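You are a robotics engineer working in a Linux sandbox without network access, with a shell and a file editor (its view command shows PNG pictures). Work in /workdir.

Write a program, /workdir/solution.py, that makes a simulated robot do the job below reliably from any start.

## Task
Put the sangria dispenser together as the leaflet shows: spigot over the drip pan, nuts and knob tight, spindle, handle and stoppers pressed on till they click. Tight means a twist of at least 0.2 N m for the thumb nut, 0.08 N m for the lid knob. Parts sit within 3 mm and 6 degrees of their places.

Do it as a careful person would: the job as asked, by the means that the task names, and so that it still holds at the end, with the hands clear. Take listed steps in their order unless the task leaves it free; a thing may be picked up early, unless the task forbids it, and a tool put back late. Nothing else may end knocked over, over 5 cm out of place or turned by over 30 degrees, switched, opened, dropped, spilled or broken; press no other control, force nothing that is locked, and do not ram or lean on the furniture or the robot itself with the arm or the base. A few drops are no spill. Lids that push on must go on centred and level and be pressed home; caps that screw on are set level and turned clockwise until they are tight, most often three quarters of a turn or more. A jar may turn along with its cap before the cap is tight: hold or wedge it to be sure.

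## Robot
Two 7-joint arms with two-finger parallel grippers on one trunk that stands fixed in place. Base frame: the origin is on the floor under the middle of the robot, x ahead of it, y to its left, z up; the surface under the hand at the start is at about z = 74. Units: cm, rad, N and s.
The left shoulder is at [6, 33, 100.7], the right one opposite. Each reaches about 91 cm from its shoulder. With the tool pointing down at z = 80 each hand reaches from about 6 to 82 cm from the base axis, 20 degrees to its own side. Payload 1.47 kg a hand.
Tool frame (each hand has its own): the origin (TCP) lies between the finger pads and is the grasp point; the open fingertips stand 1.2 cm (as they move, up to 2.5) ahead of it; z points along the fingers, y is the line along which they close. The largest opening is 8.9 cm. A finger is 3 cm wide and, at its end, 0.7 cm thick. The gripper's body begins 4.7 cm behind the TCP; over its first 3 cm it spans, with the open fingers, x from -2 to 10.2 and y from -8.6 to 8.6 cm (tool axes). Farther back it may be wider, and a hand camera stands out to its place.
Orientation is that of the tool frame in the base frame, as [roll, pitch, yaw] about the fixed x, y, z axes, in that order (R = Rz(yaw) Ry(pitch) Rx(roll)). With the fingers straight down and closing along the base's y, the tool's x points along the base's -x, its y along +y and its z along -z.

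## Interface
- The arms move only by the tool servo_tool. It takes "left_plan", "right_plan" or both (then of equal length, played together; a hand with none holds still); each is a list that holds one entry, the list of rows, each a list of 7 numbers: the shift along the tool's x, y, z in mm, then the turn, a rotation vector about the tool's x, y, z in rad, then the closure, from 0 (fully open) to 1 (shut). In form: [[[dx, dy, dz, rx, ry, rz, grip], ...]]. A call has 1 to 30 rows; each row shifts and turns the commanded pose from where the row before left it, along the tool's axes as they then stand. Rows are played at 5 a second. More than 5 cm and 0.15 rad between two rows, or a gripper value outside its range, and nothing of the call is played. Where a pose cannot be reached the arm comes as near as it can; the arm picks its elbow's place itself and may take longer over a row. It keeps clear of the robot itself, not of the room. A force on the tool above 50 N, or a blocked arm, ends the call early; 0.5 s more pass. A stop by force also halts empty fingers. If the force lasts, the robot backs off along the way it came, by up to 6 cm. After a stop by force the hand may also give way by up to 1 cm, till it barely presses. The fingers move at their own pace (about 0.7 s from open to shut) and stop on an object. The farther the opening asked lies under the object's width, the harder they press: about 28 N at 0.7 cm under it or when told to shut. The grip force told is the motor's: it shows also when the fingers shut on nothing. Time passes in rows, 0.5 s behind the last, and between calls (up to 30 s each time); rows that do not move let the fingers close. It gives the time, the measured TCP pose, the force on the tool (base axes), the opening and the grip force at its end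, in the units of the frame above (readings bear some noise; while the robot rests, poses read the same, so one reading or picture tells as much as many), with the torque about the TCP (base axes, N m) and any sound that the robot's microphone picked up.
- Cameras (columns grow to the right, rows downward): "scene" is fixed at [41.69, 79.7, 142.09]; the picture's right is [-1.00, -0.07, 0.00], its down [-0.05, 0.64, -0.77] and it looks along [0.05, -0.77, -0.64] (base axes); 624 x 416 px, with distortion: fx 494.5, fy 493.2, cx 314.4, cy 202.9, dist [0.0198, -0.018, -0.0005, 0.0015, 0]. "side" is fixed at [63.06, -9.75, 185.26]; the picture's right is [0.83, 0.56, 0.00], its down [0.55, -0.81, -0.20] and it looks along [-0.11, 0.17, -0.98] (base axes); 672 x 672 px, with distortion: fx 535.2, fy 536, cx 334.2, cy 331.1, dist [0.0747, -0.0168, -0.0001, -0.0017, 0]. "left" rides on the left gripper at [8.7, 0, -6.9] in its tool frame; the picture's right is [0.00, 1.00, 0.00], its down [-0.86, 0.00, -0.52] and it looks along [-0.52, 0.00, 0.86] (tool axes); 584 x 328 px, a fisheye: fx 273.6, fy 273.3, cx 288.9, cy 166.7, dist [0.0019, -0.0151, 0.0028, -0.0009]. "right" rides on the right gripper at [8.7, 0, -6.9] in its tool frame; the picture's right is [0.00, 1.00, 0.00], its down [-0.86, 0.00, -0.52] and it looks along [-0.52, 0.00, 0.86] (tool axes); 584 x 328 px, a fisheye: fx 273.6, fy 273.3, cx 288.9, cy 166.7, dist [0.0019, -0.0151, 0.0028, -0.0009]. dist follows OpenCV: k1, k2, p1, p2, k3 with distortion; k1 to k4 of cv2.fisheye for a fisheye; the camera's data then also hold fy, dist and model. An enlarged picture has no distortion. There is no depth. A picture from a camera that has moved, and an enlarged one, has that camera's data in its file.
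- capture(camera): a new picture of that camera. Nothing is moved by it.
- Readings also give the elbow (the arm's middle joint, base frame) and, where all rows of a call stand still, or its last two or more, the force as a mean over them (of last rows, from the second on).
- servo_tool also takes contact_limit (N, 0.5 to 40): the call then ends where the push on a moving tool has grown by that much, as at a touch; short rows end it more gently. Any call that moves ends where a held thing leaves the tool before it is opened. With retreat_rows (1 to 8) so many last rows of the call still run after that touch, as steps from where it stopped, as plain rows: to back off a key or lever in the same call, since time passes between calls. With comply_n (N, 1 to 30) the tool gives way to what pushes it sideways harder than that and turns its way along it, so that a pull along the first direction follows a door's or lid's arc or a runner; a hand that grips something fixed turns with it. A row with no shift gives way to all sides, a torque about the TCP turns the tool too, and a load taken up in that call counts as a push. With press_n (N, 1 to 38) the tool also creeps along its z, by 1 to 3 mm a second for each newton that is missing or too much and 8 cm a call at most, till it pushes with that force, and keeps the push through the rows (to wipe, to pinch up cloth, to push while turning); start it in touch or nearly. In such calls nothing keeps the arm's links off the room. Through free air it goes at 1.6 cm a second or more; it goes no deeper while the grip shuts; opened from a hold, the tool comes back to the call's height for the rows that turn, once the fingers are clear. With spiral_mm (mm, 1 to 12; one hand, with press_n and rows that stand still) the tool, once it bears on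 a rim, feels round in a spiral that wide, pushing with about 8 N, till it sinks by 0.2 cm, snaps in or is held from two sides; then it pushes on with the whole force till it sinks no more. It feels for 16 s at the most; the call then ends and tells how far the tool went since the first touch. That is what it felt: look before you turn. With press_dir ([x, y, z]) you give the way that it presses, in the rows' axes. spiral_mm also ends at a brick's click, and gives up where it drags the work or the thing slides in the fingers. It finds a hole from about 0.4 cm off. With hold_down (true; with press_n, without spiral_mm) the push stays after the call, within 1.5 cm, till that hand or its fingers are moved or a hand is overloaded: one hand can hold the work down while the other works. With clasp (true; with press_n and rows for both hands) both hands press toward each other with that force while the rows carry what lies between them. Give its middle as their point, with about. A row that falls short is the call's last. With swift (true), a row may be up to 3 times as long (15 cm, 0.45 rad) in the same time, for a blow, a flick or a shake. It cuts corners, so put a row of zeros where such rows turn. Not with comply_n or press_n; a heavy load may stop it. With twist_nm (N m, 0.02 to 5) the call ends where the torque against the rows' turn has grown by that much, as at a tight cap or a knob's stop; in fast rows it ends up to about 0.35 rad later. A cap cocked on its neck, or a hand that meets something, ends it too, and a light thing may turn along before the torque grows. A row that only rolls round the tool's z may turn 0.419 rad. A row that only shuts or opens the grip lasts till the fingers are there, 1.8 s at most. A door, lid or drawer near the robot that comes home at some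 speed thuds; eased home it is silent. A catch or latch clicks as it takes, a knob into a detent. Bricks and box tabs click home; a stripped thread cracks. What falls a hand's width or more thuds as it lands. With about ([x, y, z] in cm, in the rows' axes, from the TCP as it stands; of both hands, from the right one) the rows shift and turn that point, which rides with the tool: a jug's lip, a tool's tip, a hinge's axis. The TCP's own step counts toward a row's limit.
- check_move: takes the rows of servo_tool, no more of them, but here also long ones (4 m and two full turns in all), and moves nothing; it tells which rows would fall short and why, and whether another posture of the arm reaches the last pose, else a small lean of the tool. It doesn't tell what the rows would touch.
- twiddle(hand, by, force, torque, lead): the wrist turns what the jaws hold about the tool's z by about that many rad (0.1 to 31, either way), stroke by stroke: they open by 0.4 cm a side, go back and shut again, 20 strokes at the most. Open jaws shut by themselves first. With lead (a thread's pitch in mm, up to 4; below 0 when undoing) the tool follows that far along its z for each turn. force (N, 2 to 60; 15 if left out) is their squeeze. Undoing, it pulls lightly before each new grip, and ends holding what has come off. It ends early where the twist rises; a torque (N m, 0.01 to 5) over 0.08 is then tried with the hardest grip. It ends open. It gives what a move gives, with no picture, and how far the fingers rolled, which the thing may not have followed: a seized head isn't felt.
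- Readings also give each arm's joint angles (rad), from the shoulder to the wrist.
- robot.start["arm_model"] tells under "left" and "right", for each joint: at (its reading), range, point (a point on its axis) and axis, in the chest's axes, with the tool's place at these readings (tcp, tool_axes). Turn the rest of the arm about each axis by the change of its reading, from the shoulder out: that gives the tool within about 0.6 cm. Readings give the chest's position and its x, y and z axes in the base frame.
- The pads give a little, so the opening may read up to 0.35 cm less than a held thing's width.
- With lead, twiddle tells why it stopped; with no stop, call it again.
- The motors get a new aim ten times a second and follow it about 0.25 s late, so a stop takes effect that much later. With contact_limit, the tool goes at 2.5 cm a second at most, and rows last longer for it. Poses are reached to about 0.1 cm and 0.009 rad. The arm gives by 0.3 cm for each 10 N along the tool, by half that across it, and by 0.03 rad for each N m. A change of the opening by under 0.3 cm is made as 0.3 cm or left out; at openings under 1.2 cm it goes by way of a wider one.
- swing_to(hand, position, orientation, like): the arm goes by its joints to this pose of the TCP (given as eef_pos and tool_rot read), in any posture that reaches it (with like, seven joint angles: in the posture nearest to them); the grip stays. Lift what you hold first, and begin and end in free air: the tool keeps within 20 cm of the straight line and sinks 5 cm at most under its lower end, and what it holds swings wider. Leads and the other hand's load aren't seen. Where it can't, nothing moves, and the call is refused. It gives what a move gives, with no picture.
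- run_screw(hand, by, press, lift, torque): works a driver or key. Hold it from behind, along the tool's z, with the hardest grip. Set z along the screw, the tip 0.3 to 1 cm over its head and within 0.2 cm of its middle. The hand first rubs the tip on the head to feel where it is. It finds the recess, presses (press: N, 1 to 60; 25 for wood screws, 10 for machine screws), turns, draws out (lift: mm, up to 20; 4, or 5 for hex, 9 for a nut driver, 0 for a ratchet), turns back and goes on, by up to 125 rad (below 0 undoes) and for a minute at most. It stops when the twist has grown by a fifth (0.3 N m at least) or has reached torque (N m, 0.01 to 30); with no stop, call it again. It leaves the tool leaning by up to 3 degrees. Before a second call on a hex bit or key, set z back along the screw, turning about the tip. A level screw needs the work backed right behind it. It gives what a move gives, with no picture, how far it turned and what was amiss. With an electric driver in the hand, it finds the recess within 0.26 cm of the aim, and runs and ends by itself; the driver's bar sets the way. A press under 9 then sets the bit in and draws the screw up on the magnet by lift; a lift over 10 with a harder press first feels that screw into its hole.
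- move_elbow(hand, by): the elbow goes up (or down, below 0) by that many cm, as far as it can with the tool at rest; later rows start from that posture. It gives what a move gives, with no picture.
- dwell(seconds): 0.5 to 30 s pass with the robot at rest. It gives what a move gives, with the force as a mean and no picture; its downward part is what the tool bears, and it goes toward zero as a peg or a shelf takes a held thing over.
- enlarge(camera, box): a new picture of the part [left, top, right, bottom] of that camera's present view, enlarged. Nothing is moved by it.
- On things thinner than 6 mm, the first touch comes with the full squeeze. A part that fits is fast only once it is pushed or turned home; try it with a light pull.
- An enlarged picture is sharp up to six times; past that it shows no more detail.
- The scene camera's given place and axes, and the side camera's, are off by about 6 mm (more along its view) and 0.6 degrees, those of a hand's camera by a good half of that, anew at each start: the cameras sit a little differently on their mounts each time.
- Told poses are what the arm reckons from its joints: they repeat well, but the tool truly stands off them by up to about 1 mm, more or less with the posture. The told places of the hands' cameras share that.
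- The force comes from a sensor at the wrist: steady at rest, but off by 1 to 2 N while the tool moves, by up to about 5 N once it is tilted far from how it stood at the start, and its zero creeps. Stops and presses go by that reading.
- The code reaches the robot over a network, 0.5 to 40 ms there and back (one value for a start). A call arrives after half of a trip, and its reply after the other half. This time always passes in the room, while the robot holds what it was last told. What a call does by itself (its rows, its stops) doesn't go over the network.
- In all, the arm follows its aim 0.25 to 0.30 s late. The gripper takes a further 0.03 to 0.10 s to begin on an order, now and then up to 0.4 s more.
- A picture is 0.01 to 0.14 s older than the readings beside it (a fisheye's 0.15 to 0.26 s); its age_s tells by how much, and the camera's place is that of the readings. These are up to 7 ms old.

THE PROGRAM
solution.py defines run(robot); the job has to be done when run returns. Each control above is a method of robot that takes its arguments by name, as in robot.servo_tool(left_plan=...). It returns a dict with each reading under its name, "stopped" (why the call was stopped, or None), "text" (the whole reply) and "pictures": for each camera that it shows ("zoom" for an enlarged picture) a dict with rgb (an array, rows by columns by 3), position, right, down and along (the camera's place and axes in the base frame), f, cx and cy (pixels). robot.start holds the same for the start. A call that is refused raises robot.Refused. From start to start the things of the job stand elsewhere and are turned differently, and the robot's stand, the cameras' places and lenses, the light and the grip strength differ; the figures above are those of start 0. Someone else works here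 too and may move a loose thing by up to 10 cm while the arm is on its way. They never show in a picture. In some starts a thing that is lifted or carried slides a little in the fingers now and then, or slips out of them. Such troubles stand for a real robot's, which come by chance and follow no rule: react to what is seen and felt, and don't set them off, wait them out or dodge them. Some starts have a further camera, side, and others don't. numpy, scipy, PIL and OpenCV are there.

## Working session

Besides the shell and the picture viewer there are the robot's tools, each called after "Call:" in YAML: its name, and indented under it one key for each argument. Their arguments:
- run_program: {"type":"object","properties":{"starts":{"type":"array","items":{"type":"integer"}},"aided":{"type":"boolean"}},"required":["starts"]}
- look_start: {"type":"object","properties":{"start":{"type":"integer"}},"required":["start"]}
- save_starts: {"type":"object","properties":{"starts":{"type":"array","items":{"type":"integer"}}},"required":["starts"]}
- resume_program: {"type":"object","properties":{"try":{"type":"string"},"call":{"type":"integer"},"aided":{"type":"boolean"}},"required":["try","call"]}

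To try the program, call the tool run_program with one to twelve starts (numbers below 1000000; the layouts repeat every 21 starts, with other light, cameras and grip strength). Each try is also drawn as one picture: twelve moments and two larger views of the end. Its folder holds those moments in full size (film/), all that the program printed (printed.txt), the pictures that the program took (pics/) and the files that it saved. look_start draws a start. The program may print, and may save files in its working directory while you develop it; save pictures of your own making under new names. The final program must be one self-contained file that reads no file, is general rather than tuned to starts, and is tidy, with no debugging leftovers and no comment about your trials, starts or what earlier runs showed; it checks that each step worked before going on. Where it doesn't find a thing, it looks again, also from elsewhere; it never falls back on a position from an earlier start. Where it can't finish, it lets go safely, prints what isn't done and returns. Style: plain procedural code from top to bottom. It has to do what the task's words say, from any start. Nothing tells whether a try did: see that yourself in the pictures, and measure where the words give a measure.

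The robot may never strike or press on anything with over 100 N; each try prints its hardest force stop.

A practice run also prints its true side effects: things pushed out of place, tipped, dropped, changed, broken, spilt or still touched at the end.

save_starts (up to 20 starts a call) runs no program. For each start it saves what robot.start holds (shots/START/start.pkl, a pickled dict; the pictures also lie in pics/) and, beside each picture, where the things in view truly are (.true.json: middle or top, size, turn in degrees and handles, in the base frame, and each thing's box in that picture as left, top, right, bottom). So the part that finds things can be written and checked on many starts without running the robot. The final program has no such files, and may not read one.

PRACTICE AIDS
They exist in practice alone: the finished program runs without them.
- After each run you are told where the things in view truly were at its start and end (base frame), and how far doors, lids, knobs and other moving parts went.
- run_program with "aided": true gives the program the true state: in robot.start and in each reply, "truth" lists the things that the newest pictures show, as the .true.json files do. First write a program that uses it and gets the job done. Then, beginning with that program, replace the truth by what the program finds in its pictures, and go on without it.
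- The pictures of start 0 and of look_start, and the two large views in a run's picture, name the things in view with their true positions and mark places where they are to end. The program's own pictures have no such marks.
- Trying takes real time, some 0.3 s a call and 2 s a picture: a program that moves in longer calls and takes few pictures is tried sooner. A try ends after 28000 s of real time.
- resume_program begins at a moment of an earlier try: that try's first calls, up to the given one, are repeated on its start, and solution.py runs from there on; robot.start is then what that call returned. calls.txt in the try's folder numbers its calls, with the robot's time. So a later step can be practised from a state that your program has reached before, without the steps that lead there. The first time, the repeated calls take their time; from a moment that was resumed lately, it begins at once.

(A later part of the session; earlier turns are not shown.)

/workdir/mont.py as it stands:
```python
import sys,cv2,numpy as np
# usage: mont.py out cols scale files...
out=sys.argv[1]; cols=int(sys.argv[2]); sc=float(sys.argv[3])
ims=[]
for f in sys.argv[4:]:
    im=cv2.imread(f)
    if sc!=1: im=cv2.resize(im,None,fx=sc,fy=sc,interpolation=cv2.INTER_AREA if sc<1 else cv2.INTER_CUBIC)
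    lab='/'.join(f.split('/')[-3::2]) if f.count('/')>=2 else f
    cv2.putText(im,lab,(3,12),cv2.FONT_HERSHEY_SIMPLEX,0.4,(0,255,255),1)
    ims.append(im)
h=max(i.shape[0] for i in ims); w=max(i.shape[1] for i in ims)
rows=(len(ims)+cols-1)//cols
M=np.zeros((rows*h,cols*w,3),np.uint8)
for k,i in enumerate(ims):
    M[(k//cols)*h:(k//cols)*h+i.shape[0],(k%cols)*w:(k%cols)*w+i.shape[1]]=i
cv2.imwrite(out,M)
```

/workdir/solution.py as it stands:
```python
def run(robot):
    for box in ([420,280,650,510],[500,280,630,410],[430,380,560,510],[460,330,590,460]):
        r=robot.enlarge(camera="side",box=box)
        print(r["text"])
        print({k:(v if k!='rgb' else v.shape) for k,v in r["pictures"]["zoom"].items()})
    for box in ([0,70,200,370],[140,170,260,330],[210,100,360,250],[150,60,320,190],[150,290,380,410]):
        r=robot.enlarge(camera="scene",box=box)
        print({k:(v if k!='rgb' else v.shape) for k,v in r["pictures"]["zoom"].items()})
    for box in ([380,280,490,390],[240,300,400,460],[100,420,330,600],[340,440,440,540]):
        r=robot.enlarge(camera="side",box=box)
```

View /workdir/tmp/a.png

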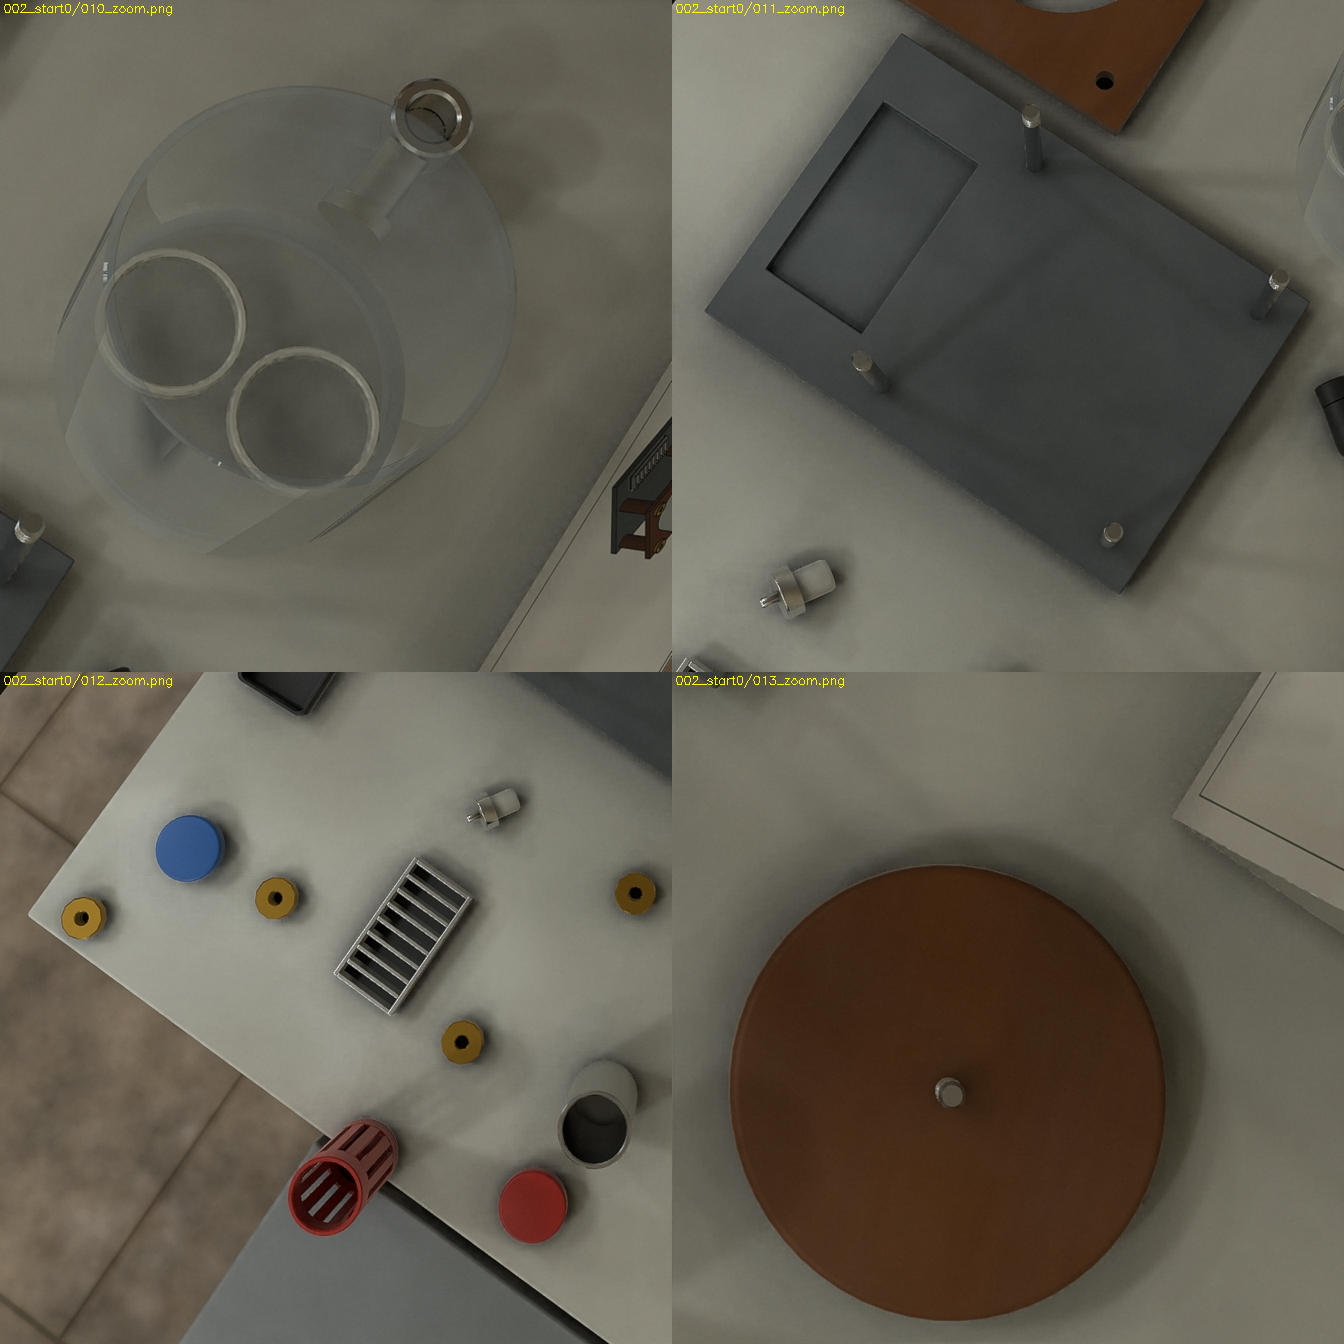

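View /workdir/tmp/b.png

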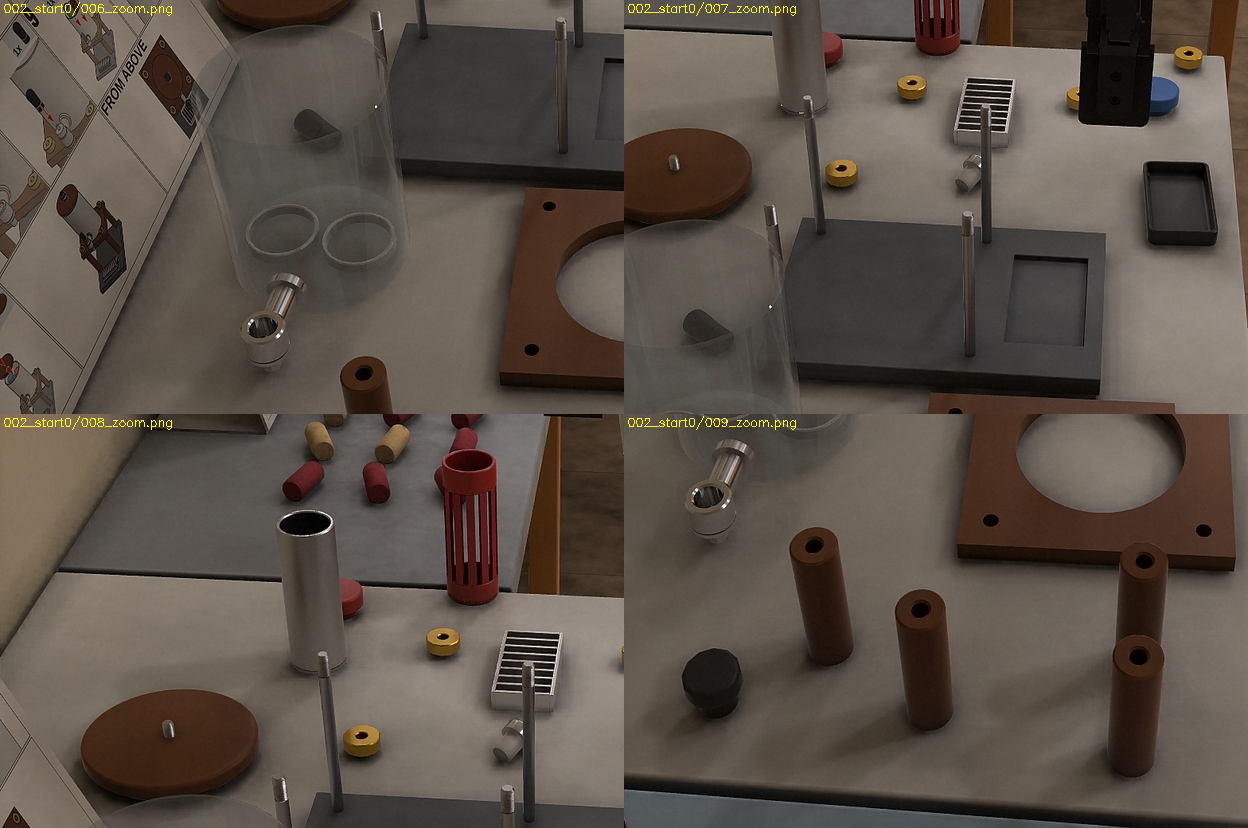

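```bash
cd /workdir; cat > lay.py <<'EOF'
import json,glob,pickle,sys
import numpy as np
for s in range(20):
    th={}
    for f in glob.glob(f'shots/{s}/pics/*.true.json'):
        for t in json.load(open(f))['things']:
            th[(t['name'],tuple(t['centre']))]=t
    st=pickle.load(open(f'shots/{s}/start.pkl','rb'))
    print(s,list(st['pictures']),'L',st['left_eef_pos'],'R',st['right_eef_pos'],'chest',st['chest position'],'scene',st['pictures']['scene']['position'],'side',st['pictures'].get('side',{}).get('position'))
    print('   ','; '.join(f"{k[0].split()[-1]} {t['centre'][0]:.0f},{t['centre'][1]:.0f}"+(f" y{t['yaw']:.0f}" if k[0].split()[-1] in('base','shelf','pan','grate','jar') else '')+(f" T{t['tilt']}" if t['tilt'] else '')+(f" z{t['foot_top_z']}" if 'base' in k[0] else '') for k,t in sorted(th.items())))
EOF
python3 lay.py
```

```text
0 ['scene', 'right', 'left', 'side'] L [41.09, 21.28, 109.2] R [38.55, -7.05, 105.77] chest [0.01, -0.01, 100.7] scene [ 41.69  79.7  142.09] side [ 63.06  -9.75 185.26]
    base 53,1 y-90 z[74.0, 88.3]; jar 66,21 y176; grate 52,-26 y89; pan 34,-14 y-87; basket 58,-39; tube 69,-27; nut 33,-37; nut 43,-29; nut 59,-30; nut 63,-15; leg 41,35; leg 41,40; leg 52,39; leg 58,35; lid 77,-14; shelf 44,20 y-89
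1 ['scene', 'right', 'left', 'side'] L [46.55, 41.87, 98.67] R [39.04, -3.16, 106.41] chest [0.0, -0.01, 100.71] scene [ 24.48 -67.53 143.23] side [  8.6    4.48 212.91]
    base 59,6 y-87 z[74.0, 88.3]; jar 71,30 y-89; grate 56,-11 y-150; pan 44,-12 y-98; basket 83,-25; tube 50,-26; nut 39,-30; nut 42,5; nut 71,-19; nut 73,-13; leg 37,15; leg 48,45; leg 64,43; leg 75,43; lid 89,-11; shelf 49,31 y-7
2 ['scene', 'right', 'left', 'side'] L [45.22, 32.08, 104.14] R [37.66, -10.82, 107.34] chest [-0.01, -0.02, 100.7] scene [   9.2  -129.73  197.11] side [ 36.95  -8.25 188.04]
    base 63,-4 y-90 z[74.0, 88.3]; jar 76,20 y-71; grate 80,1 y77; pan 46,-17 y88; basket 54,-35; tube 55,-19; nut 44,-35; nut 45,-25; nut 65,-22; nut 76,-20; leg 42,28; leg 55,34; leg 56,28; leg 72,32; lid 90,-27; shelf 54,16 y-89
3 ['scene', 'right', 'left', 'side'] L [40.97, 29.18, 105.96] R [50.59, -5.65, 103.25] chest [-0.0, -0.02, 100.7] scene [ 79.37  70.86 150.96] side [ 16.95  42.72 212.73]
    base 48,6 y92 z[74.0, 88.3]; jar 63,26 y92; grate 45,-19 y117; pan 35,-19 y-108; basket 66,-25; tube 72,-18; nut 32,6; nut 36,-29; nut 43,-8; nut 54,-21; leg 32,25; leg 43,41; leg 60,44; leg 73,43; lid 73,-6; shelf 44,27 y-90
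4 ['scene', 'right', 'left', 'side'] L [43.61, 15.35, 107.13] R [42.34, -18.73, 101.03] chest [-0.0, -0.0, 100.69] scene [ 69.96  50.89 165.66] side [ 19.55 -19.94 216.09]
    base 53,-5 y-89 z[74.0, 88.3]; jar 69,15 y-6; grate 35,-5 y-80; pan 62,-25 y-21; basket 42,-38; tube 78,-36; nut 37,-24; nut 39,-30; nut 43,-22; nut 50,-24; leg 36,34; leg 41,31; leg 49,32; leg 62,31; lid 78,-23; shelf 46,15 y-92
5 ['scene', 'right', 'left', 'side'] L [44.27, 13.54, 99.06] R [41.34, -20.81, 101.86] chest [-0.01, -0.02, 100.69] scene [ 78.22  67.76 145.89] side [ 30.51   6.92 188.36]
    base 52,-13 y-85 z[74.0, 88.3]; jar 67,6 y-91; grate 47,-31 y-88; pan 36,-36 y-166; basket 58,-30; tube 58,-45; nut 38,-26; nut 41,-47; nut 47,-44; nut 72,-37; leg 34,25; leg 34,-8; leg 56,24; leg 62,21; lid 83,-32; shelf 46,12 y176
6 ['scene', 'right', 'left', 'side'] L [37.46, 27.15, 109.24] R [44.49, -12.76, 104.64] chest [0.01, -0.01, 100.69] scene [ 85.48  60.66 152.75] side [ 21.31  -1.47 215.79]
    base 56,2 y-89 z[74.0, 88.3]; jar 69,22 y90; grate 50,-16 y-82; pan 41,-14 y-99; basket 86,-26; tube 56,-29; nut 45,-33; nut 45,-27; nut 56,-10; nut 65,-23; leg 38,9; leg 46,36; leg 54,38; leg 73,34; lid 78,-14; shelf 46,21 y-90
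7 ['scene', 'right', 'left', 'side'] L [39.29, 24.52, 109.23] R [44.79, -11.64, 100.43] chest [0.01, 0.01, 100.7] scene [ 11.35  72.87 138.91] side [ 35.18 -12.94 184.82]
    base 58,1 y-90 z[74.0, 88.3]; jar 68,25 y91; grate 50,-20 y-97; pan 41,-16 y54; basket 65,-26; tube 63,-33; nut 40,3; nut 40,-7; nut 55,-30; nut 63,-19; leg 39,35; leg 45,38; leg 53,36; leg 72,38; lid 85,-18; shelf 48,22 y-90
8 ['scene', 'right', 'left', 'side'] L [43.52, 15.7, 102.42] R [43.08, -16.74, 102.85] chest [-0.01, -0.0, 100.69] scene [ 78.72  59.16 157.34] side [ 26.18  16.76 179.99]
    base 55,-3 y-92 z[74.0, 88.3]; jar 67,16 y-82; grate 52,-24 y-83; pan 38,-21 y24; basket 63,-20; tube 67,-31; nut 31,-43; nut 36,-31; nut 42,-34; nut 65,-42; leg 34,30; leg 35,-2; leg 54,33; leg 73,29; lid 83,-20; shelf 45,17 y-85
9 ['scene', 'right', 'left', 'side'] L [40.26, 38.16, 107.11] R [45.05, -10.49, 99.23] chest [-0.01, 0.0, 100.71] scene [ -1.44  68.45 141.25] side [ 30.75   8.91 184.6 ]
    base 52,5 y-89 z[74.0, 88.3]; jar 64,24 y-89; grate 51,-12 y51; pan 34,-13 y-86; basket 75,-31; tube 75,-23; nut 35,14; nut 43,-12; nut 43,-28; nut 45,-21; leg 32,38; leg 36,43; leg 37,38; leg 64,37; lid 80,-11; shelf 45,26 y-90
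10 ['scene', 'right', 'left', 'side'] L [37.38, 11.67, 106.77] R [60.43, -26.44, 98.71] chest [0.01, -0.0, 100.7] scene [ 64.24  72.58 141.55] side [ 21.86 -21.63 182.13]
    base 35,-6 y-79 z[74.0, 88.3]; jar 56,13 y-82; grate 46,-29 y-139; pan 25,-24 y-133; basket 54,-39; tube 38,-39; nut 24,-38; nut 28,-33; nut 34,-22; nut 35,-28; leg 56,26; leg 58,32; leg 62,30; leg 65,25; lid 64,-19; shelf 33,17 y-91
11 ['scene', 'right', 'left', 'side'] L [43.58, 15.58, 104.67] R [41.82, -19.74, 108.02] chest [-0.0, 0.01, 100.72] scene [ 80.11  39.36 162.08] side [ 34.91 -14.33 179.95]
    base 52,-13 y-85 z[74.0, 88.3]; jar 63,6 y-99; grate 49,-27 y-3; pan 38,-32 y-81; basket 59,-52; tube 74,-25; nut 34,-41; nut 36,-17; nut 48,-41; nut 54,-38; leg 35,-8; leg 51,23; leg 63,24; leg 67,19; lid 82,-37; shelf 44,7 y-90
12 ['scene', 'right', 'left', 'side'] L [43.25, 35.5, 105.63] R [46.13, -3.83, 99.75] chest [0.02, -0.02, 100.71] scene [ 64.37  82.72 144.41] side [ 2.8940e+01 -1.1000e-01  1.8441e+02]
    base 52,6 y-91 z[74.0, 88.3]; jar 64,23 y-87; grate 48,-15 y-60; pan 37,-12 y-96; basket 70,-11; tube 70,-1; nut 32,-21; nut 35,5; nut 40,-23; nut 59,-17; leg 34,13; leg 38,39; leg 45,41; leg 52,40; lid 86,-5; shelf 44,27 y-90
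13 ['scene', 'right', 'left', 'side'] L [58.64, 20.78, 98.66] R [42.45, -18.51, 102.79] chest [0.0, 0.0, 100.68] scene [ 32.23 -84.95 140.8 ] side [ 23.98 -26.76 219.69]
    base 64,-3 y-96 z[74.0, 88.3]; jar 76,20 y149; grate 59,-20 y-99; pan 45,-9 y89; basket 87,-20; tube 67,-23; nut 50,-32; nut 57,-37; nut 66,-39; nut 79,-18; leg 43,31; leg 43,10; leg 57,33; leg 76,35; lid 86,-35; shelf 55,21 y-91
14 ['scene', 'right', 'left', 'side'] L [41.7, 20.03, 102.38] R [41.23, -21.04, 104.71] chest [0.01, 0.01, 100.69] scene [ 59.25  61.9  155.42] side [ 17.37 -41.79 211.49]
    base 56,-8 y-92 z[74.0, 88.3]; jar 70,10 y-90; grate 53,-31 y95; pan 41,-26 y177; basket 62,-46; tube 74,-33; nut 46,-42; nut 62,-22; nut 68,-22; nut 74,-22; leg 48,29; leg 62,28; leg 64,20; leg 73,20; lid 87,-26; shelf 49,14 y-94
15 ['scene', 'right', 'left', 'side'] L [44.0, 14.35, 100.84] R [41.58, -20.28, 106.0] chest [-0.0, -0.0, 100.7] scene [ -7.09  71.38 227.79] side [ 31.14 -45.   180.16]
    base 55,-17 y-84 z[74.0, 88.3]; jar 66,4 y-87; grate 48,-35 y-9; pan 36,-38 y138; basket 68,-47; tube 73,-14; nut 34,-27; nut 39,-50; nut 61,-36; nut 62,-44; leg 42,22; leg 48,25; leg 57,21; leg 64,19; lid 79,-29; shelf 46,4 y-85
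16 ['scene', 'right', 'left', 'side'] L [39.59, 24.02, 109.08] R [44.41, -13.23, 100.17] chest [0.02, -0.01, 100.69] scene [ 23.38 -68.33 156.37] side [ 19.46 -39.58 213.32]
    base 60,-4 y-82 z[74.0, 88.3]; jar 72,16 y-93; grate 55,-24 y-79; pan 45,-25 y-178; basket 78,-29; tube 89,-29; nut 38,-34; nut 48,-40; nut 64,-26; nut 70,-23; leg 41,32; leg 41,1; leg 61,32; leg 73,27; lid 88,-16; shelf 49,17 y-94
17 ['scene', 'right', 'left', 'side'] L [41.58, 20.34, 101.44] R [37.78, -10.37, 107.84] chest [-0.0, 0.02, 100.69] scene [  17.67 -103.6   167.71] side [ 37.71   9.51 187.16]
    base 54,1 y91 z[74.0, 88.3]; jar 72,21 y-89; grate 81,-38 y-119; pan 43,-14 y-89; basket 64,-35; tube 74,-28; nut 47,-37; nut 47,-31; nut 52,-13; nut 57,-15; leg 37,12; leg 70,37; leg 70,6; leg 71,31; lid 76,-16; shelf 48,26 y-100
18 ['scene', 'right', 'left', 'side'] L [41.91, 19.59, 106.42] R [52.17, -30.32, 100.23] chest [-0.0, -0.0, 100.69] scene [ 39.5   71.88 142.66] side [ 79.9   10.54 183.41]
    base 60,-4 y-93 z[74.0, 88.3]; jar 70,19 y-99; grate 54,-18 y178; pan 42,-22 y-71; basket 73,-34; tube 76,-25; nut 40,-12; nut 52,-33; nut 54,-40; nut 59,-31; leg 38,34; leg 51,35; leg 65,34; leg 77,8; lid 88,-19; shelf 48,21 y-103
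19 ['scene', 'right', 'left', 'side'] L [39.87, 23.52, 108.27] R [44.97, -10.91, 100.11] chest [-0.01, 0.01, 100.69] scene [ 24.41 -65.42 193.9 ] side [ 74.83 -27.94 178.16]
    base 58,1 y-90 z[74.0, 88.3]; jar 71,25 y-89; grate 52,-20 y-101; pan 41,-16 y-152; basket 77,-28; tube 62,-22; nut 39,-29; nut 39,0; nut 46,-34; nut 61,-36; leg 38,40; leg 43,34; leg 52,40; leg 64,37; lid 80,-15; shelf 48,19 y-91
```

```bash
cd /workdir; python3 mont.py tmp/a.png 3 0.85 shots/{1,2,3,4,5,6,7,8,9}/pics/000_scene.png;  python3 mont.py tmp/b.png 3 0.85 shots/{10,11,12,13,14,15,16,17,18}/pics/000_scene.png
```

```text
(no output)
```

View /workdir/tmp/a.png

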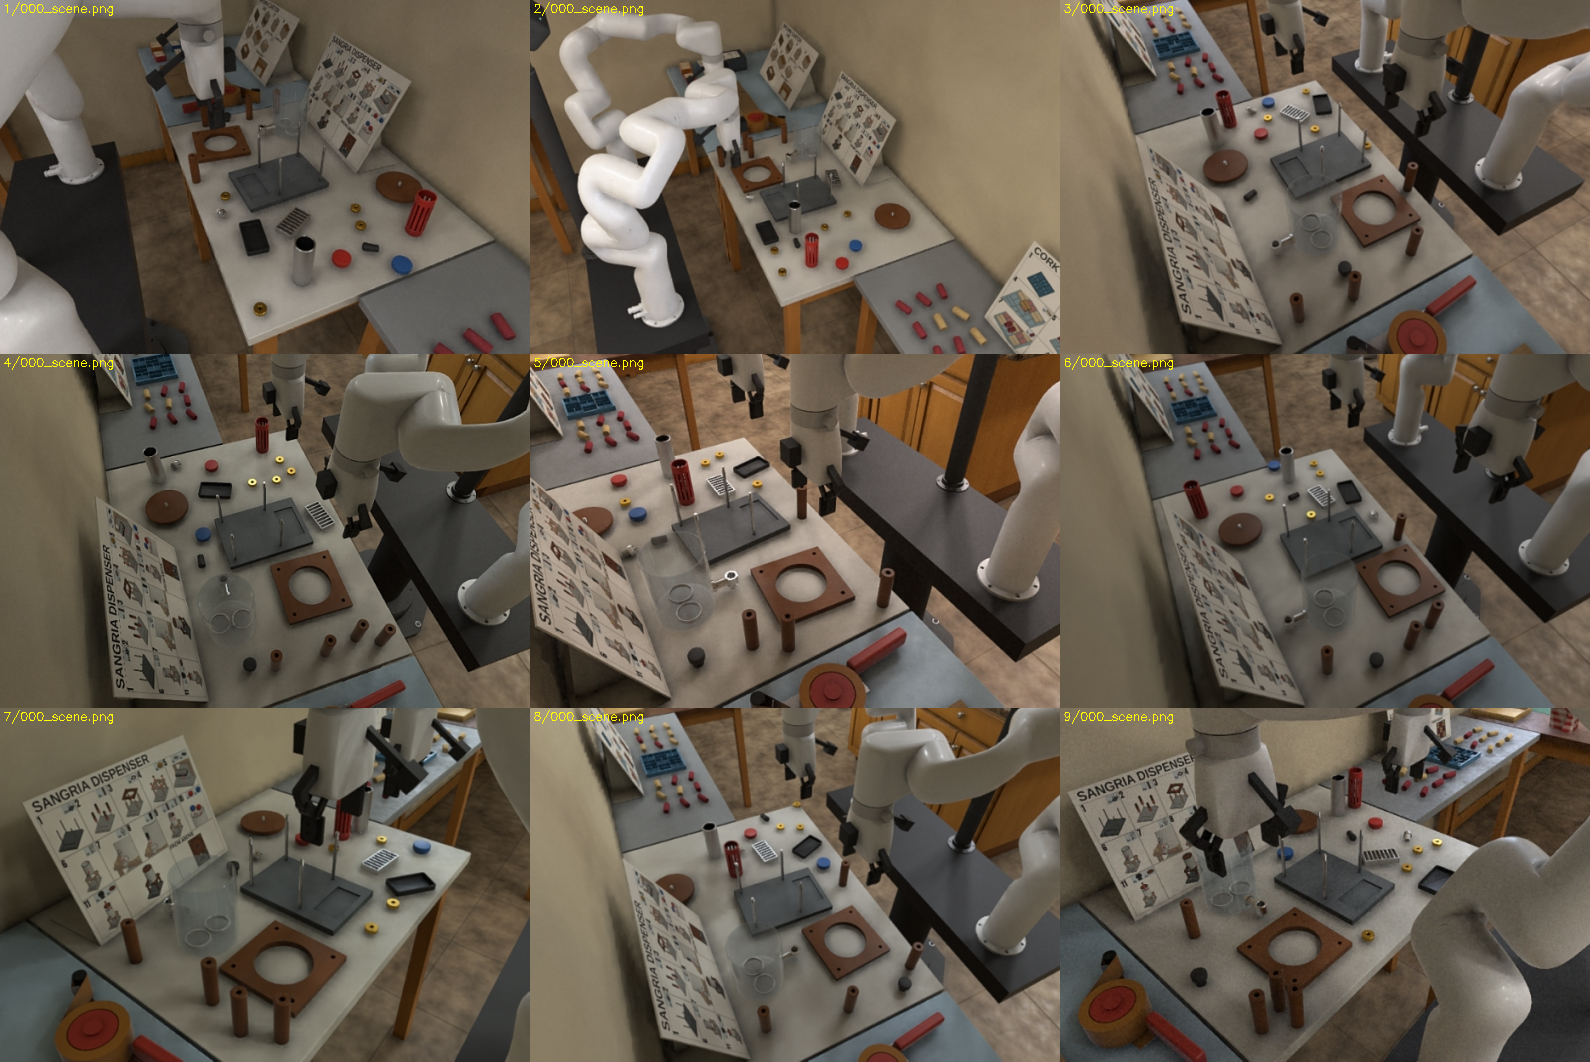

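```bash
cd /workdir; mkdir -p dev; cat > dev/lib0.py <<'EOF'
import numpy as np, cv2, time, json, pickle
from scipy.spatial.transform import Rotation as Rot
S={}
def keep(r):
    for k,v in r.items():
        if k not in('pictures',): S[k]=v
    return r
def pose(h):
    return np.array(S[h+'_eef_pos'],float), Rot.from_euler('xyz',S[h+'_tool_rot']).as_matrix()
def down(yaw=0,pitch=0):
    # tool down; camera looks toward heading yaw; pitch>0 swings the fingers toward the heading
    return Rot.from_euler('z',yaw).as_matrix()@Rot.from_euler('y',-pitch).as_matrix()@np.diag([-1.,1,-1])
G={'left':0.,'right':0.}
def rows_to(p0,R0,p1,R1,g,step=4.0,turn=0.14):
    rv=Rot.from_matrix(R0.T@R1).as_rotvec()
    n=int(max(1,np.ceil(np.linalg.norm(p1-p0)/step),np.ceil(np.linalg.norm(rv)/turn)))
    rows=[];R=R0
    for i in range(n):
        d=R.T@(p1-p0)/n*10
        rows.append([*map(float,d),*map(float,rv/n),float(g)])
        R=R@Rot.from_rotvec(rv/n).as_matrix()
    return rows
def go(robot,h,p,R=None,g=None,step=4.0,**kw):
    p0,R0=pose(h)
    if R is None:R=R0
    if g is not None:G[h]=g
    rows=rows_to(p0,R0,np.array(p,float),R,G[h],step)
    for i in range(0,len(rows),30):
        t=time.time()
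        r=keep(robot.servo_tool(**{h+'_plan':[rows[i:i+30]]},**kw))
        if r['stopped']:break
    p1,R1=pose(h)
    print('go',h,np.round(p,2),'err',np.round(p1-p,2),np.round(Rot.from_matrix(R1@R.T).as_rotvec(),3),r['stopped'],list(r.get('pictures',{})),'real %.1f'%(time.time()-t),'clock',S['clock'])
    return r
CAMP=np.array([8.7,0,-6.9]); CAMR=np.array([[0,1,0],[-.856,0,-.517],[-.517,0,.856]])
def fish(h,X):
    p,R=pose(h); v=CAMR@(R.T@(np.array(X)-p)-CAMP)
    r=np.hypot(v[0],v[1]); th=np.arctan2(r,v[2])
    return np.array([288.9,166.7])+273.6*th*v[:2]/max(r,1e-9), np.linalg.norm(v)
def zoom(robot,h,X,rad):
    uv,d=fish(h,X); hh=max(273.6*rad/d,27); w=hh*584/328
    box=[int(max(0,uv[0]-w)),int(max(0,uv[1]-hh)),int(min(584,uv[0]+w)),int(min(328,uv[1]+hh))]
    t=time.time()
    r=robot.enlarge(camera=h,box=box)
    z=r['pictures']['zoom']
    print('zoom',box,r['text'][:60],z['rgb'].shape,z['f'],z['cx'],z['cy'],z['along'],'real %.1f'%(time.time()-t))
    if 'truth' in r: print('   ',[(t['name'],t['centre'],t['size'],t['yaw'],t['tilt']) for t in (r['truth'] if isinstance(r['truth'],list) else r['truth']['things'])])
    return r
def view(robot,h,X,dist,yaw,pitch,off=0.0):
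    R=down(yaw,pitch); a=Rot.from_euler('y',-off).as_matrix()@CAMR[2]
    go(robot,h,np.array(X)-R@a*dist-R@CAMP,R)
EOF
cat > dev/e1.py <<'EOF'
def run(robot):
    keep(robot.start)
    print(type(robot.start['truth']), str(robot.start['truth'])[:300])
    r=go(robot,'left',[62,16,108],down(0,0.45))
    print(r['text']); print(r.keys())
    r=robot.capture(camera='left'); print(r['text']); print(r.keys())
    for b in ([120,20,460,210],[140,20,300,110],[280,20,440,110],[140,90,300,180],[280,90,440,180]):
        r=robot.enlarge(camera='left',box=b);z=r['pictures']['zoom']
        print(r['text'],{k:(v if k!='rgb' else v.shape) for k,v in z.items()})
    go(robot,'left',[41,30,110],down(0,0))
    for X in ([52,-16,75],[69,3,75],[37,-31,75]):
        view(robot,'right',X,33,0,0,0.0)
        robot.capture(camera='right')
        zoom(robot,'right',X,3)
EOF
cat dev/lib0.py dev/e1.py > solution.py
```

```text
(no output)
```

Call:
run_program:
  starts: [0]
  aided: true

```text
start 0: the program ran to its end; ended at 12 s after 17 calls; force stops 0; side effects: none; picture: runs/003_start0/film.png
truly, at the start (base frame, cm): dispenser base middle [52.8, 0.8, 81.1], turned -90.0 degrees; wooden leg middle [40.8, 40.4, 78.7], turned 0.0 degrees; wooden leg middle [58.4, 35.0, 78.7], turned -16.0 degrees; wooden leg middle [52.0, 38.6, 78.7], turned 151.0 degrees; wooden leg middle [40.7, 34.6, 78.7], turned 6.0 degrees; wooden shelf middle [43.6, 19.5, 74.7], turned -89.0 degrees; drip pan middle [34.5, -13.6, 74.8], turned -87.0 degrees; drip grate middle [51.8, -26.2, 74.8], turned 89.0 degrees; dispenser jar middle [66.3, 20.6, 82.0], turned 176.0 degrees; ice tube middle [68.8, -27.2, 80.1], turned 48.0 degrees; fruit basket middle [57.7, -39.0,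 80.1], turned 8.0 degrees; wooden lid middle [77.0, -13.5, 75.5], turned -74.0 degrees; thumb nut middle [63.2, -15.3, 74.7], turned 114.0 degrees; thumb nut middle [33.2, -37.4, 74.7], turned -61.0 degrees; thumb nut middle [43.2, -29.1, 74.7], turned 165.0 degrees; thumb nut middle [59.0, -29.6, 74.7], turned 29.0 degrees
truly, at the end (base frame, cm): dispenser base middle [52.8, 0.8, 81.1], turned -90.0 degrees; wooden leg middle [40.8, 40.4, 78.7], turned 0.0 degrees; wooden leg middle [58.4, 35.0, 78.7], turned -16.0 degrees; wooden leg middle [52.0, 38.6, 78.7], turned 151.0 degrees; wooden leg middle [40.7, 34.6, 78.7], turned 6.0 degrees; wooden shelf middle [43.6, 19.5, 74.7], turned -89.0 degrees; drip pan middle [34.5, -13.6, 74.8], turned -87.0 degrees; drip grate middle [51.8, -26.2, 74.8], turned 89.0 degrees; dispenser jar middle [66.3, 20.6, 82.0], turned 176.0 degrees; ice tube middle [68.8, -27.2, 80.1], turned 48.0 degrees; fruit basket middle [57.7, -39.0, 80.1], turned 8.0 degrees; wooden lid middle [77.0, -13.5, 75.5], turned -74.0 degrees; thumb nut middle [63.2, -15.3, 74.7], turned 114.0 degrees; thumb nut middle [33.2, -37.4, 74.7], turned -61.0 degrees; thumb nut middle [43.2, -29.1, 74.7], turned 165.0 degrees; thumb nut middle [59.0, -29.6, 74.7], turned 29.0 degrees
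 0.06] [ 0.    -0.    -0.001] None [] real 3.2 clock 8.2
zoom [240, 139, 336, 193] 6.00 times; it has an f, cx and cy of its own (584, 584, 3) 1642.8 297.4 296.2 [ 0.5173 -0.0009 -0.8558] real 1.3
    [('dispenser base', [52.8, 0.8, 81.1], [17.0, 24.5, 14.3], -90.0, 0), ('wooden leg', [40.8, 40.4, 78.7], [2.5, 2.6, 9.5], 0.0, 0), ('wooden leg', [58.4, 35.0, 78.7], [2.5, 2.6, 9.5], -16.0, 0), ('wooden leg', [52.0, 38.6, 78.7], [2.5, 2.6, 9.5], 151.0, 0), ('wooden leg', [40.7, 34.6, 78.7], [2.5, 2.6, 9.5], 6.0, 0), ('wooden shelf', [43.6, 19.5, 74.7], [17.0, 17.0, 1.4], -89.0, 0), ('drip pan', [34.5, -13.6, 74.8], [10.0, 5.6, 1.6], -87.0, 0), ('drip grate', [51.8, -26.2, 74.8], [9.2, 4.8, 1.6], 89.0, 0), ('dispenser jar', [66.3, 20.6, 82.0], [12.4, 18.1, 16.0], 176.0, 0), ('ice tube', [68.8, -27.2, 80.1], [4.4, 4.4, 12.2], 48.0, 0), ('fruit basket', [57.7, -39.0, 80.1], [4.4, 4.4, 12.2], 8.0, 0), ('wooden lid', [77.0, -13.5, 75.5], [12.8, 12.8, 3.0], -74.0, 0), ('thumb nut', [63.2, -15.3, 74.7], [2.7, 2.7, 1.4], 114.0, 0), ('thumb nut', [33.2, -37.4, 74.7], [2.7, 2.7, 1.4], -61.0, 0), ('thumb nut', [43.2, -29.1, 74.7], [2.7, 2.7, 1.4], 165.0, 0), ('thumb nut', [59.0, -29.6, 74.7], [2.7, 2.7, 1.4], 29.0, 0)]
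go right [ 28.64 -31.    96.35] err [-0.04 -0.04  0.06] [ 0.    -0.    -0.001] None [] real 3.7 clock 12.1
zoom [241, 139, 337, 193] 6.00 times; it has an f, cx and cy of its own (584, 584, 3) 1642.8 291.0 296.2 [ 0.5175 -0.0011 -0.8557] real 1.3
    [('dispenser base', [52.8, 0.8, 81.1], [17.0, 24.5, 14.3], -90.0, 0), ('wooden leg', [40.8, 40.4, 78.7], [2.5, 2.6, 9.5], 0.0, 0), ('wooden leg', [58.4, 35.0, 78.7], [2.5, 2.6, 9.5], -16.0, 0), ('wooden leg', [52.0, 38.6, 78.7], [2.5, 2.6, 9.5], 151.0, 0), ('wooden leg', [40.7, 34.6, 78.7], [2.5, 2.6, 9.5], 6.0, 0), ('wooden shelf', [43.6, 19.5, 74.7], [17.0, 17.0, 1.4], -89.0, 0), ('drip pan', [34.5, -13.6, 74.8], [10.0, 5.6, 1.6], -87.0, 0), ('drip grate', [51.8, -26.2, 74.8], [9.2, 4.8, 1.6], 89.0, 0), ('dispenser jar', [66.3, 20.6, 82.0], [12.4, 18.1, 16.0], 176.0, 0), ('ice tube', [68.8, -27.2, 80.1], [4.4, 4.4, 12.2], 48.0, 0), ('fruit basket', [57.7, -39.0, 80.1], [4.4, 4.4, 12.2], 8.0, 0), ('wooden lid', [77.0, -13.5, 75.5], [12.8, 12.8, 3.0], -74.0, 0), ('thumb nut', [63.2, -15.3, 74.7], [2.7, 2.7, 1.4], 114.0, 0), ('thumb nut', [33.2, -37.4, 74.7], [2.7, 2.7, 1.4], -61.0, 0), ('thumb nut', [43.2, -29.1, 74.7], [2.7, 2.7, 1.4], 165.0, 0), ('thumb nut', [59.0, -29.6, 74.7], [2.7, 2.7, 1.4], 29.0, 0)]
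```

```bash
cd /workdir; grep -v "dispenser base" runs/003_start0/printed.txt | cut -c1-420; ls runs/003_start0/pics | grep png; P=runs/003_start0/pics; python3 mont.py tmp/a.png 3 0.8 $P/00[2-9]*.png $P/01*.png
```

```text
go left [ 62  16 108] err [ 0.04  0.07 -0.01] [ 0.005 -0.     0.001] None [] real 1.9 clock 1.8
clock: 1.8
left_eef_pos: [62.04, 16.07, 107.99]
left_tool_rot: [3.136, 0.45, 3.14]
left_wrist_force: [0.1, 0.5, 0.0]
left_torque: [-0.06, -0.01, -0.03]
left_width: 8.87
left_grip_force: 0.0
left_joint angles: [1.03, 0.052, -0.707, 1.826, -0.148, 0.855, -2.738]
left_elbow: [11.8, 30.0, 129.72]
right_eef_pos: [38.56, -7.05, 105.77]
right_tool_rot: [-3.142, 0.0, 3.141]
right_wrist_force: [0.3, 0.1, -0.1]
right_torque: [-0.02, 0.04, 0.0]
right_width: 8.87
right_grip_force: 0.0
right_joint angles: [0.644, -0.215, 0.026, 2.007, 0.005, 1.347, -2.473]
right_elbow: [5.0, -33.6, 130.41]
left joints allow a turn about the tool's z of: [0.175, -5.76]
chest position: [0.02, -0.02, 100.7]
chest axes: [[1.0, 0.0, -0.0001], [0.0, 1.0, 0.0001], [0.0001, -0.0001, 1.0]]
dict_keys(['stopped', 'text', 'clock', 'left_eef_pos', 'left_tool_rot', 'left_wrist_force', 'left_torque', 'left_width', 'left_grip_force', 'left_joint angles', 'left_elbow', 'right_eef_pos', 'right_tool_rot', 'right_wrist_force', 'right_torque', 'right_width', 'right_grip_force', 'right_joint angles', 'right_elbow', "left joints allow a turn about the tool's z of", 'chest position', 'chest axes', 'truth', 'pictures'
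taken
dict_keys(['stopped', 'text', 'taken', 'truth', 'pictures'])
1.30 times; it has an f, cx and cy of its own {'position': array([ 51.15,  16.08, 110.4 ]), 'right': array([-5.0e-04,  1.0e+00,  3.6e-03]), 'down': array([ 0.5455, -0.0027,  0.8381]), 'along': array([ 0.8381,  0.0023, -0.5454]), 'f': 356.4, 'cx': 289.1, 'cy': 385.3, 'age_s': 0.23, 'rgb': (584, 584, 3)}
2.92 times; it has an f, cx and cy of its own {'position': array([ 51.14,  16.08, 110.4 ]), 'right': array([-3.0e-04,  1.0e+00,  3.2e-03]), 'down': array([ 0.5448, -0.0025,  0.8385]), 'along': array([ 0.8385,  0.002 , -0.5448]), 'f': 798.6, 'cx': 548.0, 'cy': 646.3, 'age_s': 0.227, 'rgb': (584, 584, 3)}
2.90 times; it has an f, cx and cy of its own {'position': array([ 51.15,  16.11, 110.41]), 'right': array([1.0e-04, 1.0e+00, 2.3e-03]), 'down': array([ 0.544 , -0.002 ,  0.8391]), 'along': array([ 0.8391,  0.0012, -0.544 ]), 'f': 793.9, 'cx': 28.6, 'cy': 645.4, 'age_s': 0.233, 'rgb': (584, 584, 3)}
3.20 times; it has an f, cx and cy of its own {'position': array([ 51.15,  16.1 , 110.43]), 'right': array([1.0e-04, 1.0e+00, 1.8e-03]), 'down': array([ 0.5433, -0.0016,  0.8396]), 'along': array([ 0.8396,  0.0009, -0.5433]), 'f': 876.2, 'cx': 547.5, 'cy': 409.3, 'age_s': 0.23, 'rgb': (584, 584, 3)}
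3.19 times; it has an f, cx and cy of its own {'position': array([ 51.15,  16.1 , 110.44]), 'right': array([2.0e-04, 1.0e+00, 1.5e-03]), 'down': array([ 0.5428, -0.0013,  0.8399]), 'along': array([ 8.399e-01,  6.000e-04, -5.428e-01]), 'f': 871.7, 'cx': 28.9, 'cy': 409.1, 'age_s': 0.247, 'rgb': (584, 584, 3)}
go left [ 41  30 110] err [-0.03 -0.04 -0.05] [-0.004 -0.011 -0.005] None [] real 2.3 clock 4.0
go right [ 43.64 -16.    96.35] err [-0.04 -0.04  0.03] [ 0.     0.002 -0.001] None [] real 1.8 clock 5.4
zoom [241, 140, 337, 194] 6.00 times; it has an f, cx and cy of its own (584, 584, 3) 1642.8 291.0 289.9 [ 5.159e-01 -5.000e-04 -8.567e-01] real 1.3
go right [60.64  3.   96.35] err [0.01 0.06 0.06] [ 0.    -0.    -0.001] None [] real 3.2 clock 8.2
zoom [240, 139, 336, 193] 6.00 times; it has an f, cx and cy of its own (584, 584, 3) 1642.8 297.4 296.2 [ 0.5173 -0.0009 -0.8558] real 1.3
go right [ 28.64 -31.    96.35] err [-0.04 -0.04  0.06] [ 0.    -0.    -0.001] None [] real 3.7 clock 12.1
zoom [241, 139, 337, 193] 6.00 times; it has an f, cx and cy of its own (584, 584, 3) 1642.8 291.0 296.2 [ 0.5175 -0.0011 -0.8557] real 1.3
000_left.png
000_right.png
000_scene.png
000_side.png
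002_left.png
003_zoom.png
004_zoom.png
005_zoom.png
006_zoom.png
007_zoom.png
011_right.png
012_zoom.png
014_right.png
015_zoom.png
018_right.png
019_zoom.png
```

View /workdir/tmp/a.png

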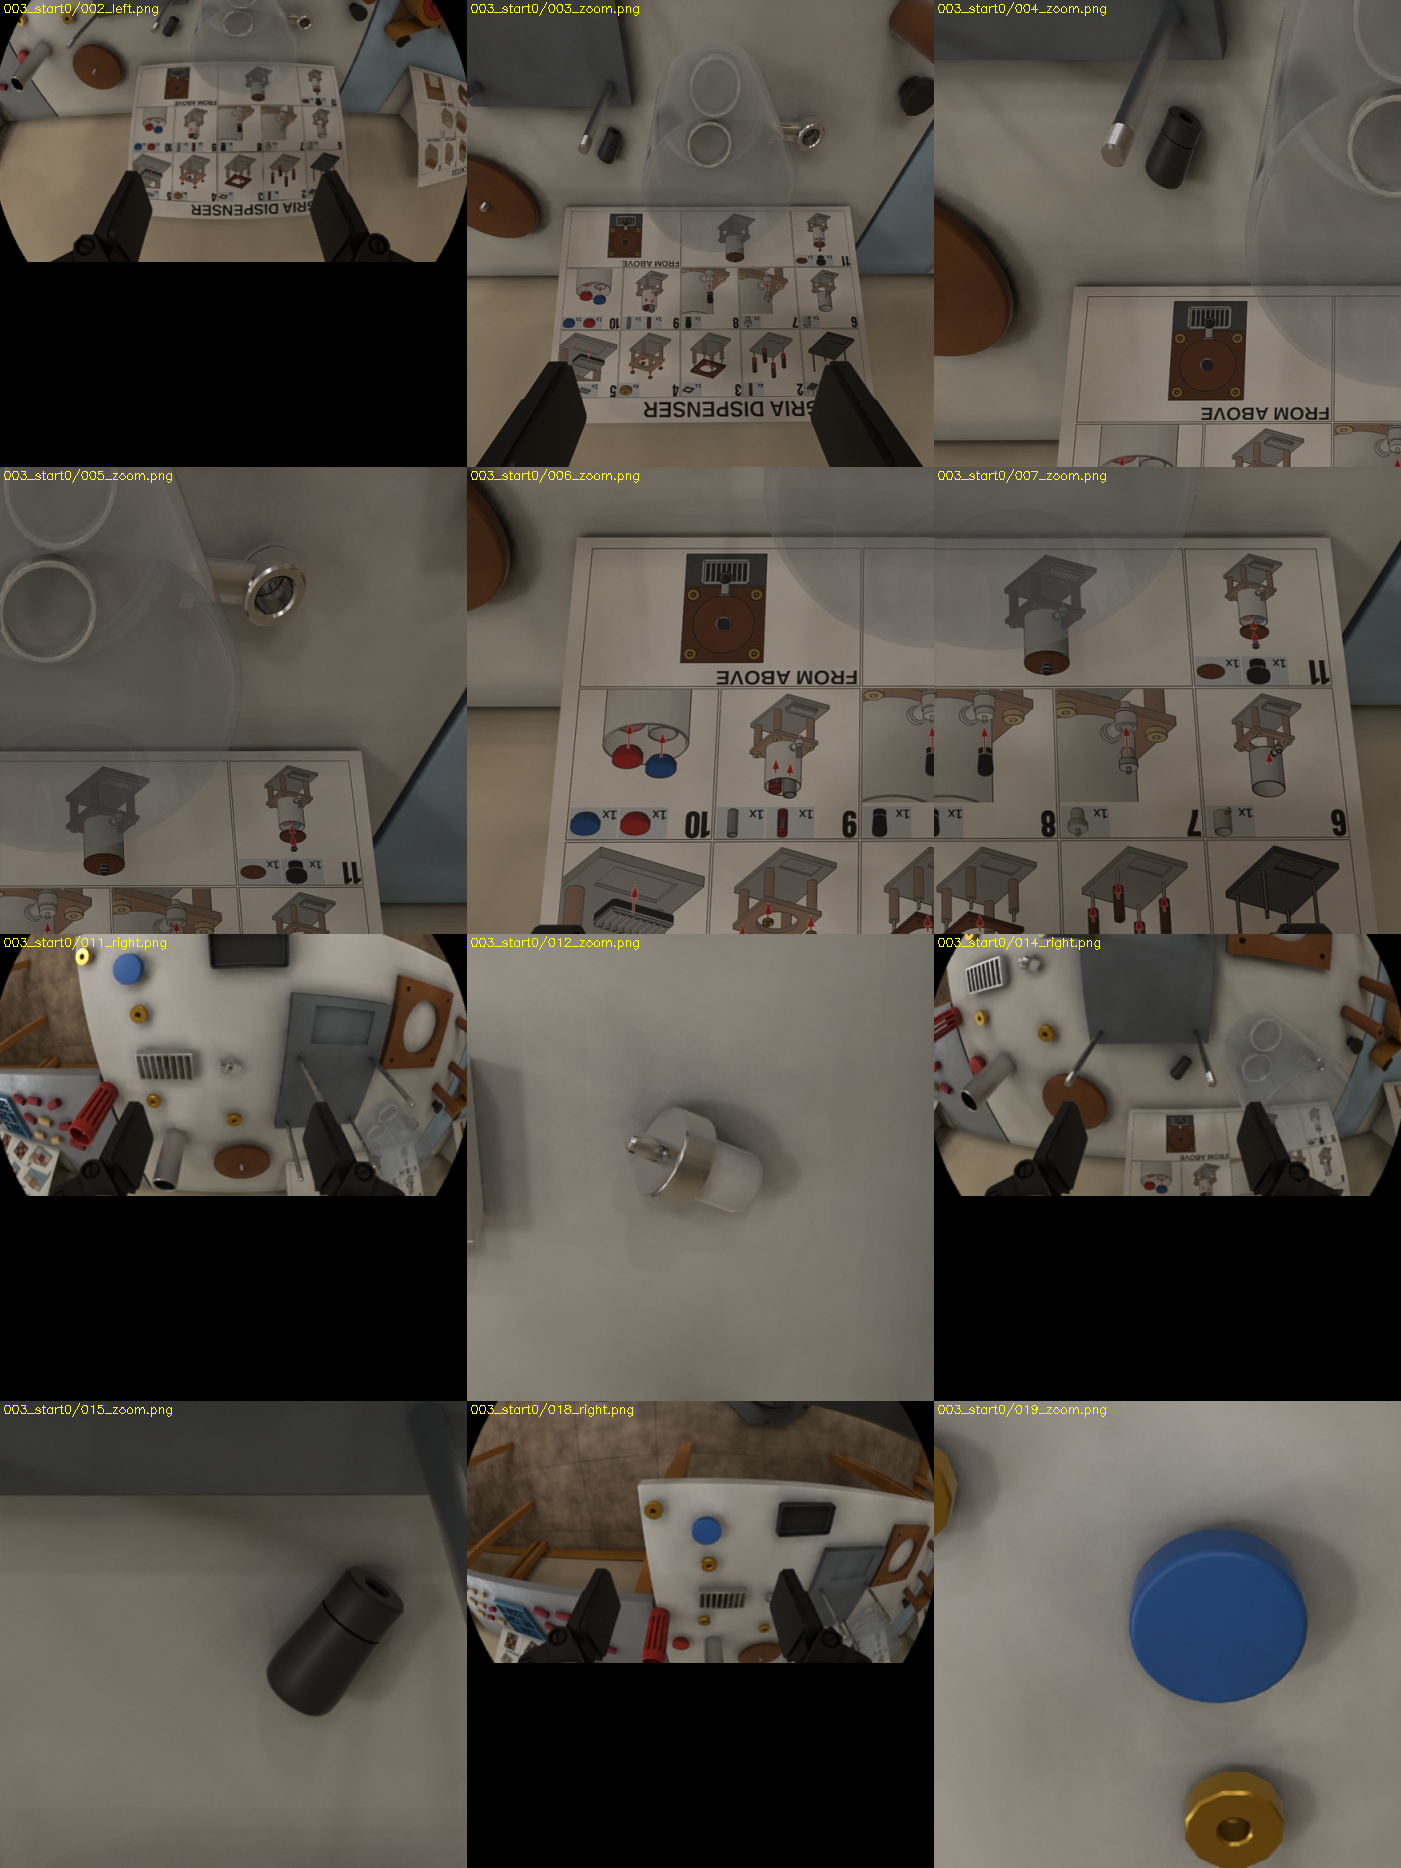

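```bash
cd /workdir; cat >> dev/lib0.py <<'EOF'
def settle(robot,t=0.6):
    keep(robot.dwell(seconds=t))
EOF
sed -i "/if 'truth' in r: print/d" dev/lib0.py
cat > dev/e1.py <<'EOF'
def run(robot):
    keep(robot.start)
    r=go(robot,'left',[70,16,108],down(0,0.45)); settle(robot)
    r=robot.capture(camera='left')
    for y in (60,105,150):
        for x in (150,220,290,360,430):
            r=robot.enlarge(camera='left',box=[x-49,y-40,x+49,y+40])
EOF
cat dev/lib0.py dev/e1.py > solution.py
```

```text
(no output)
```

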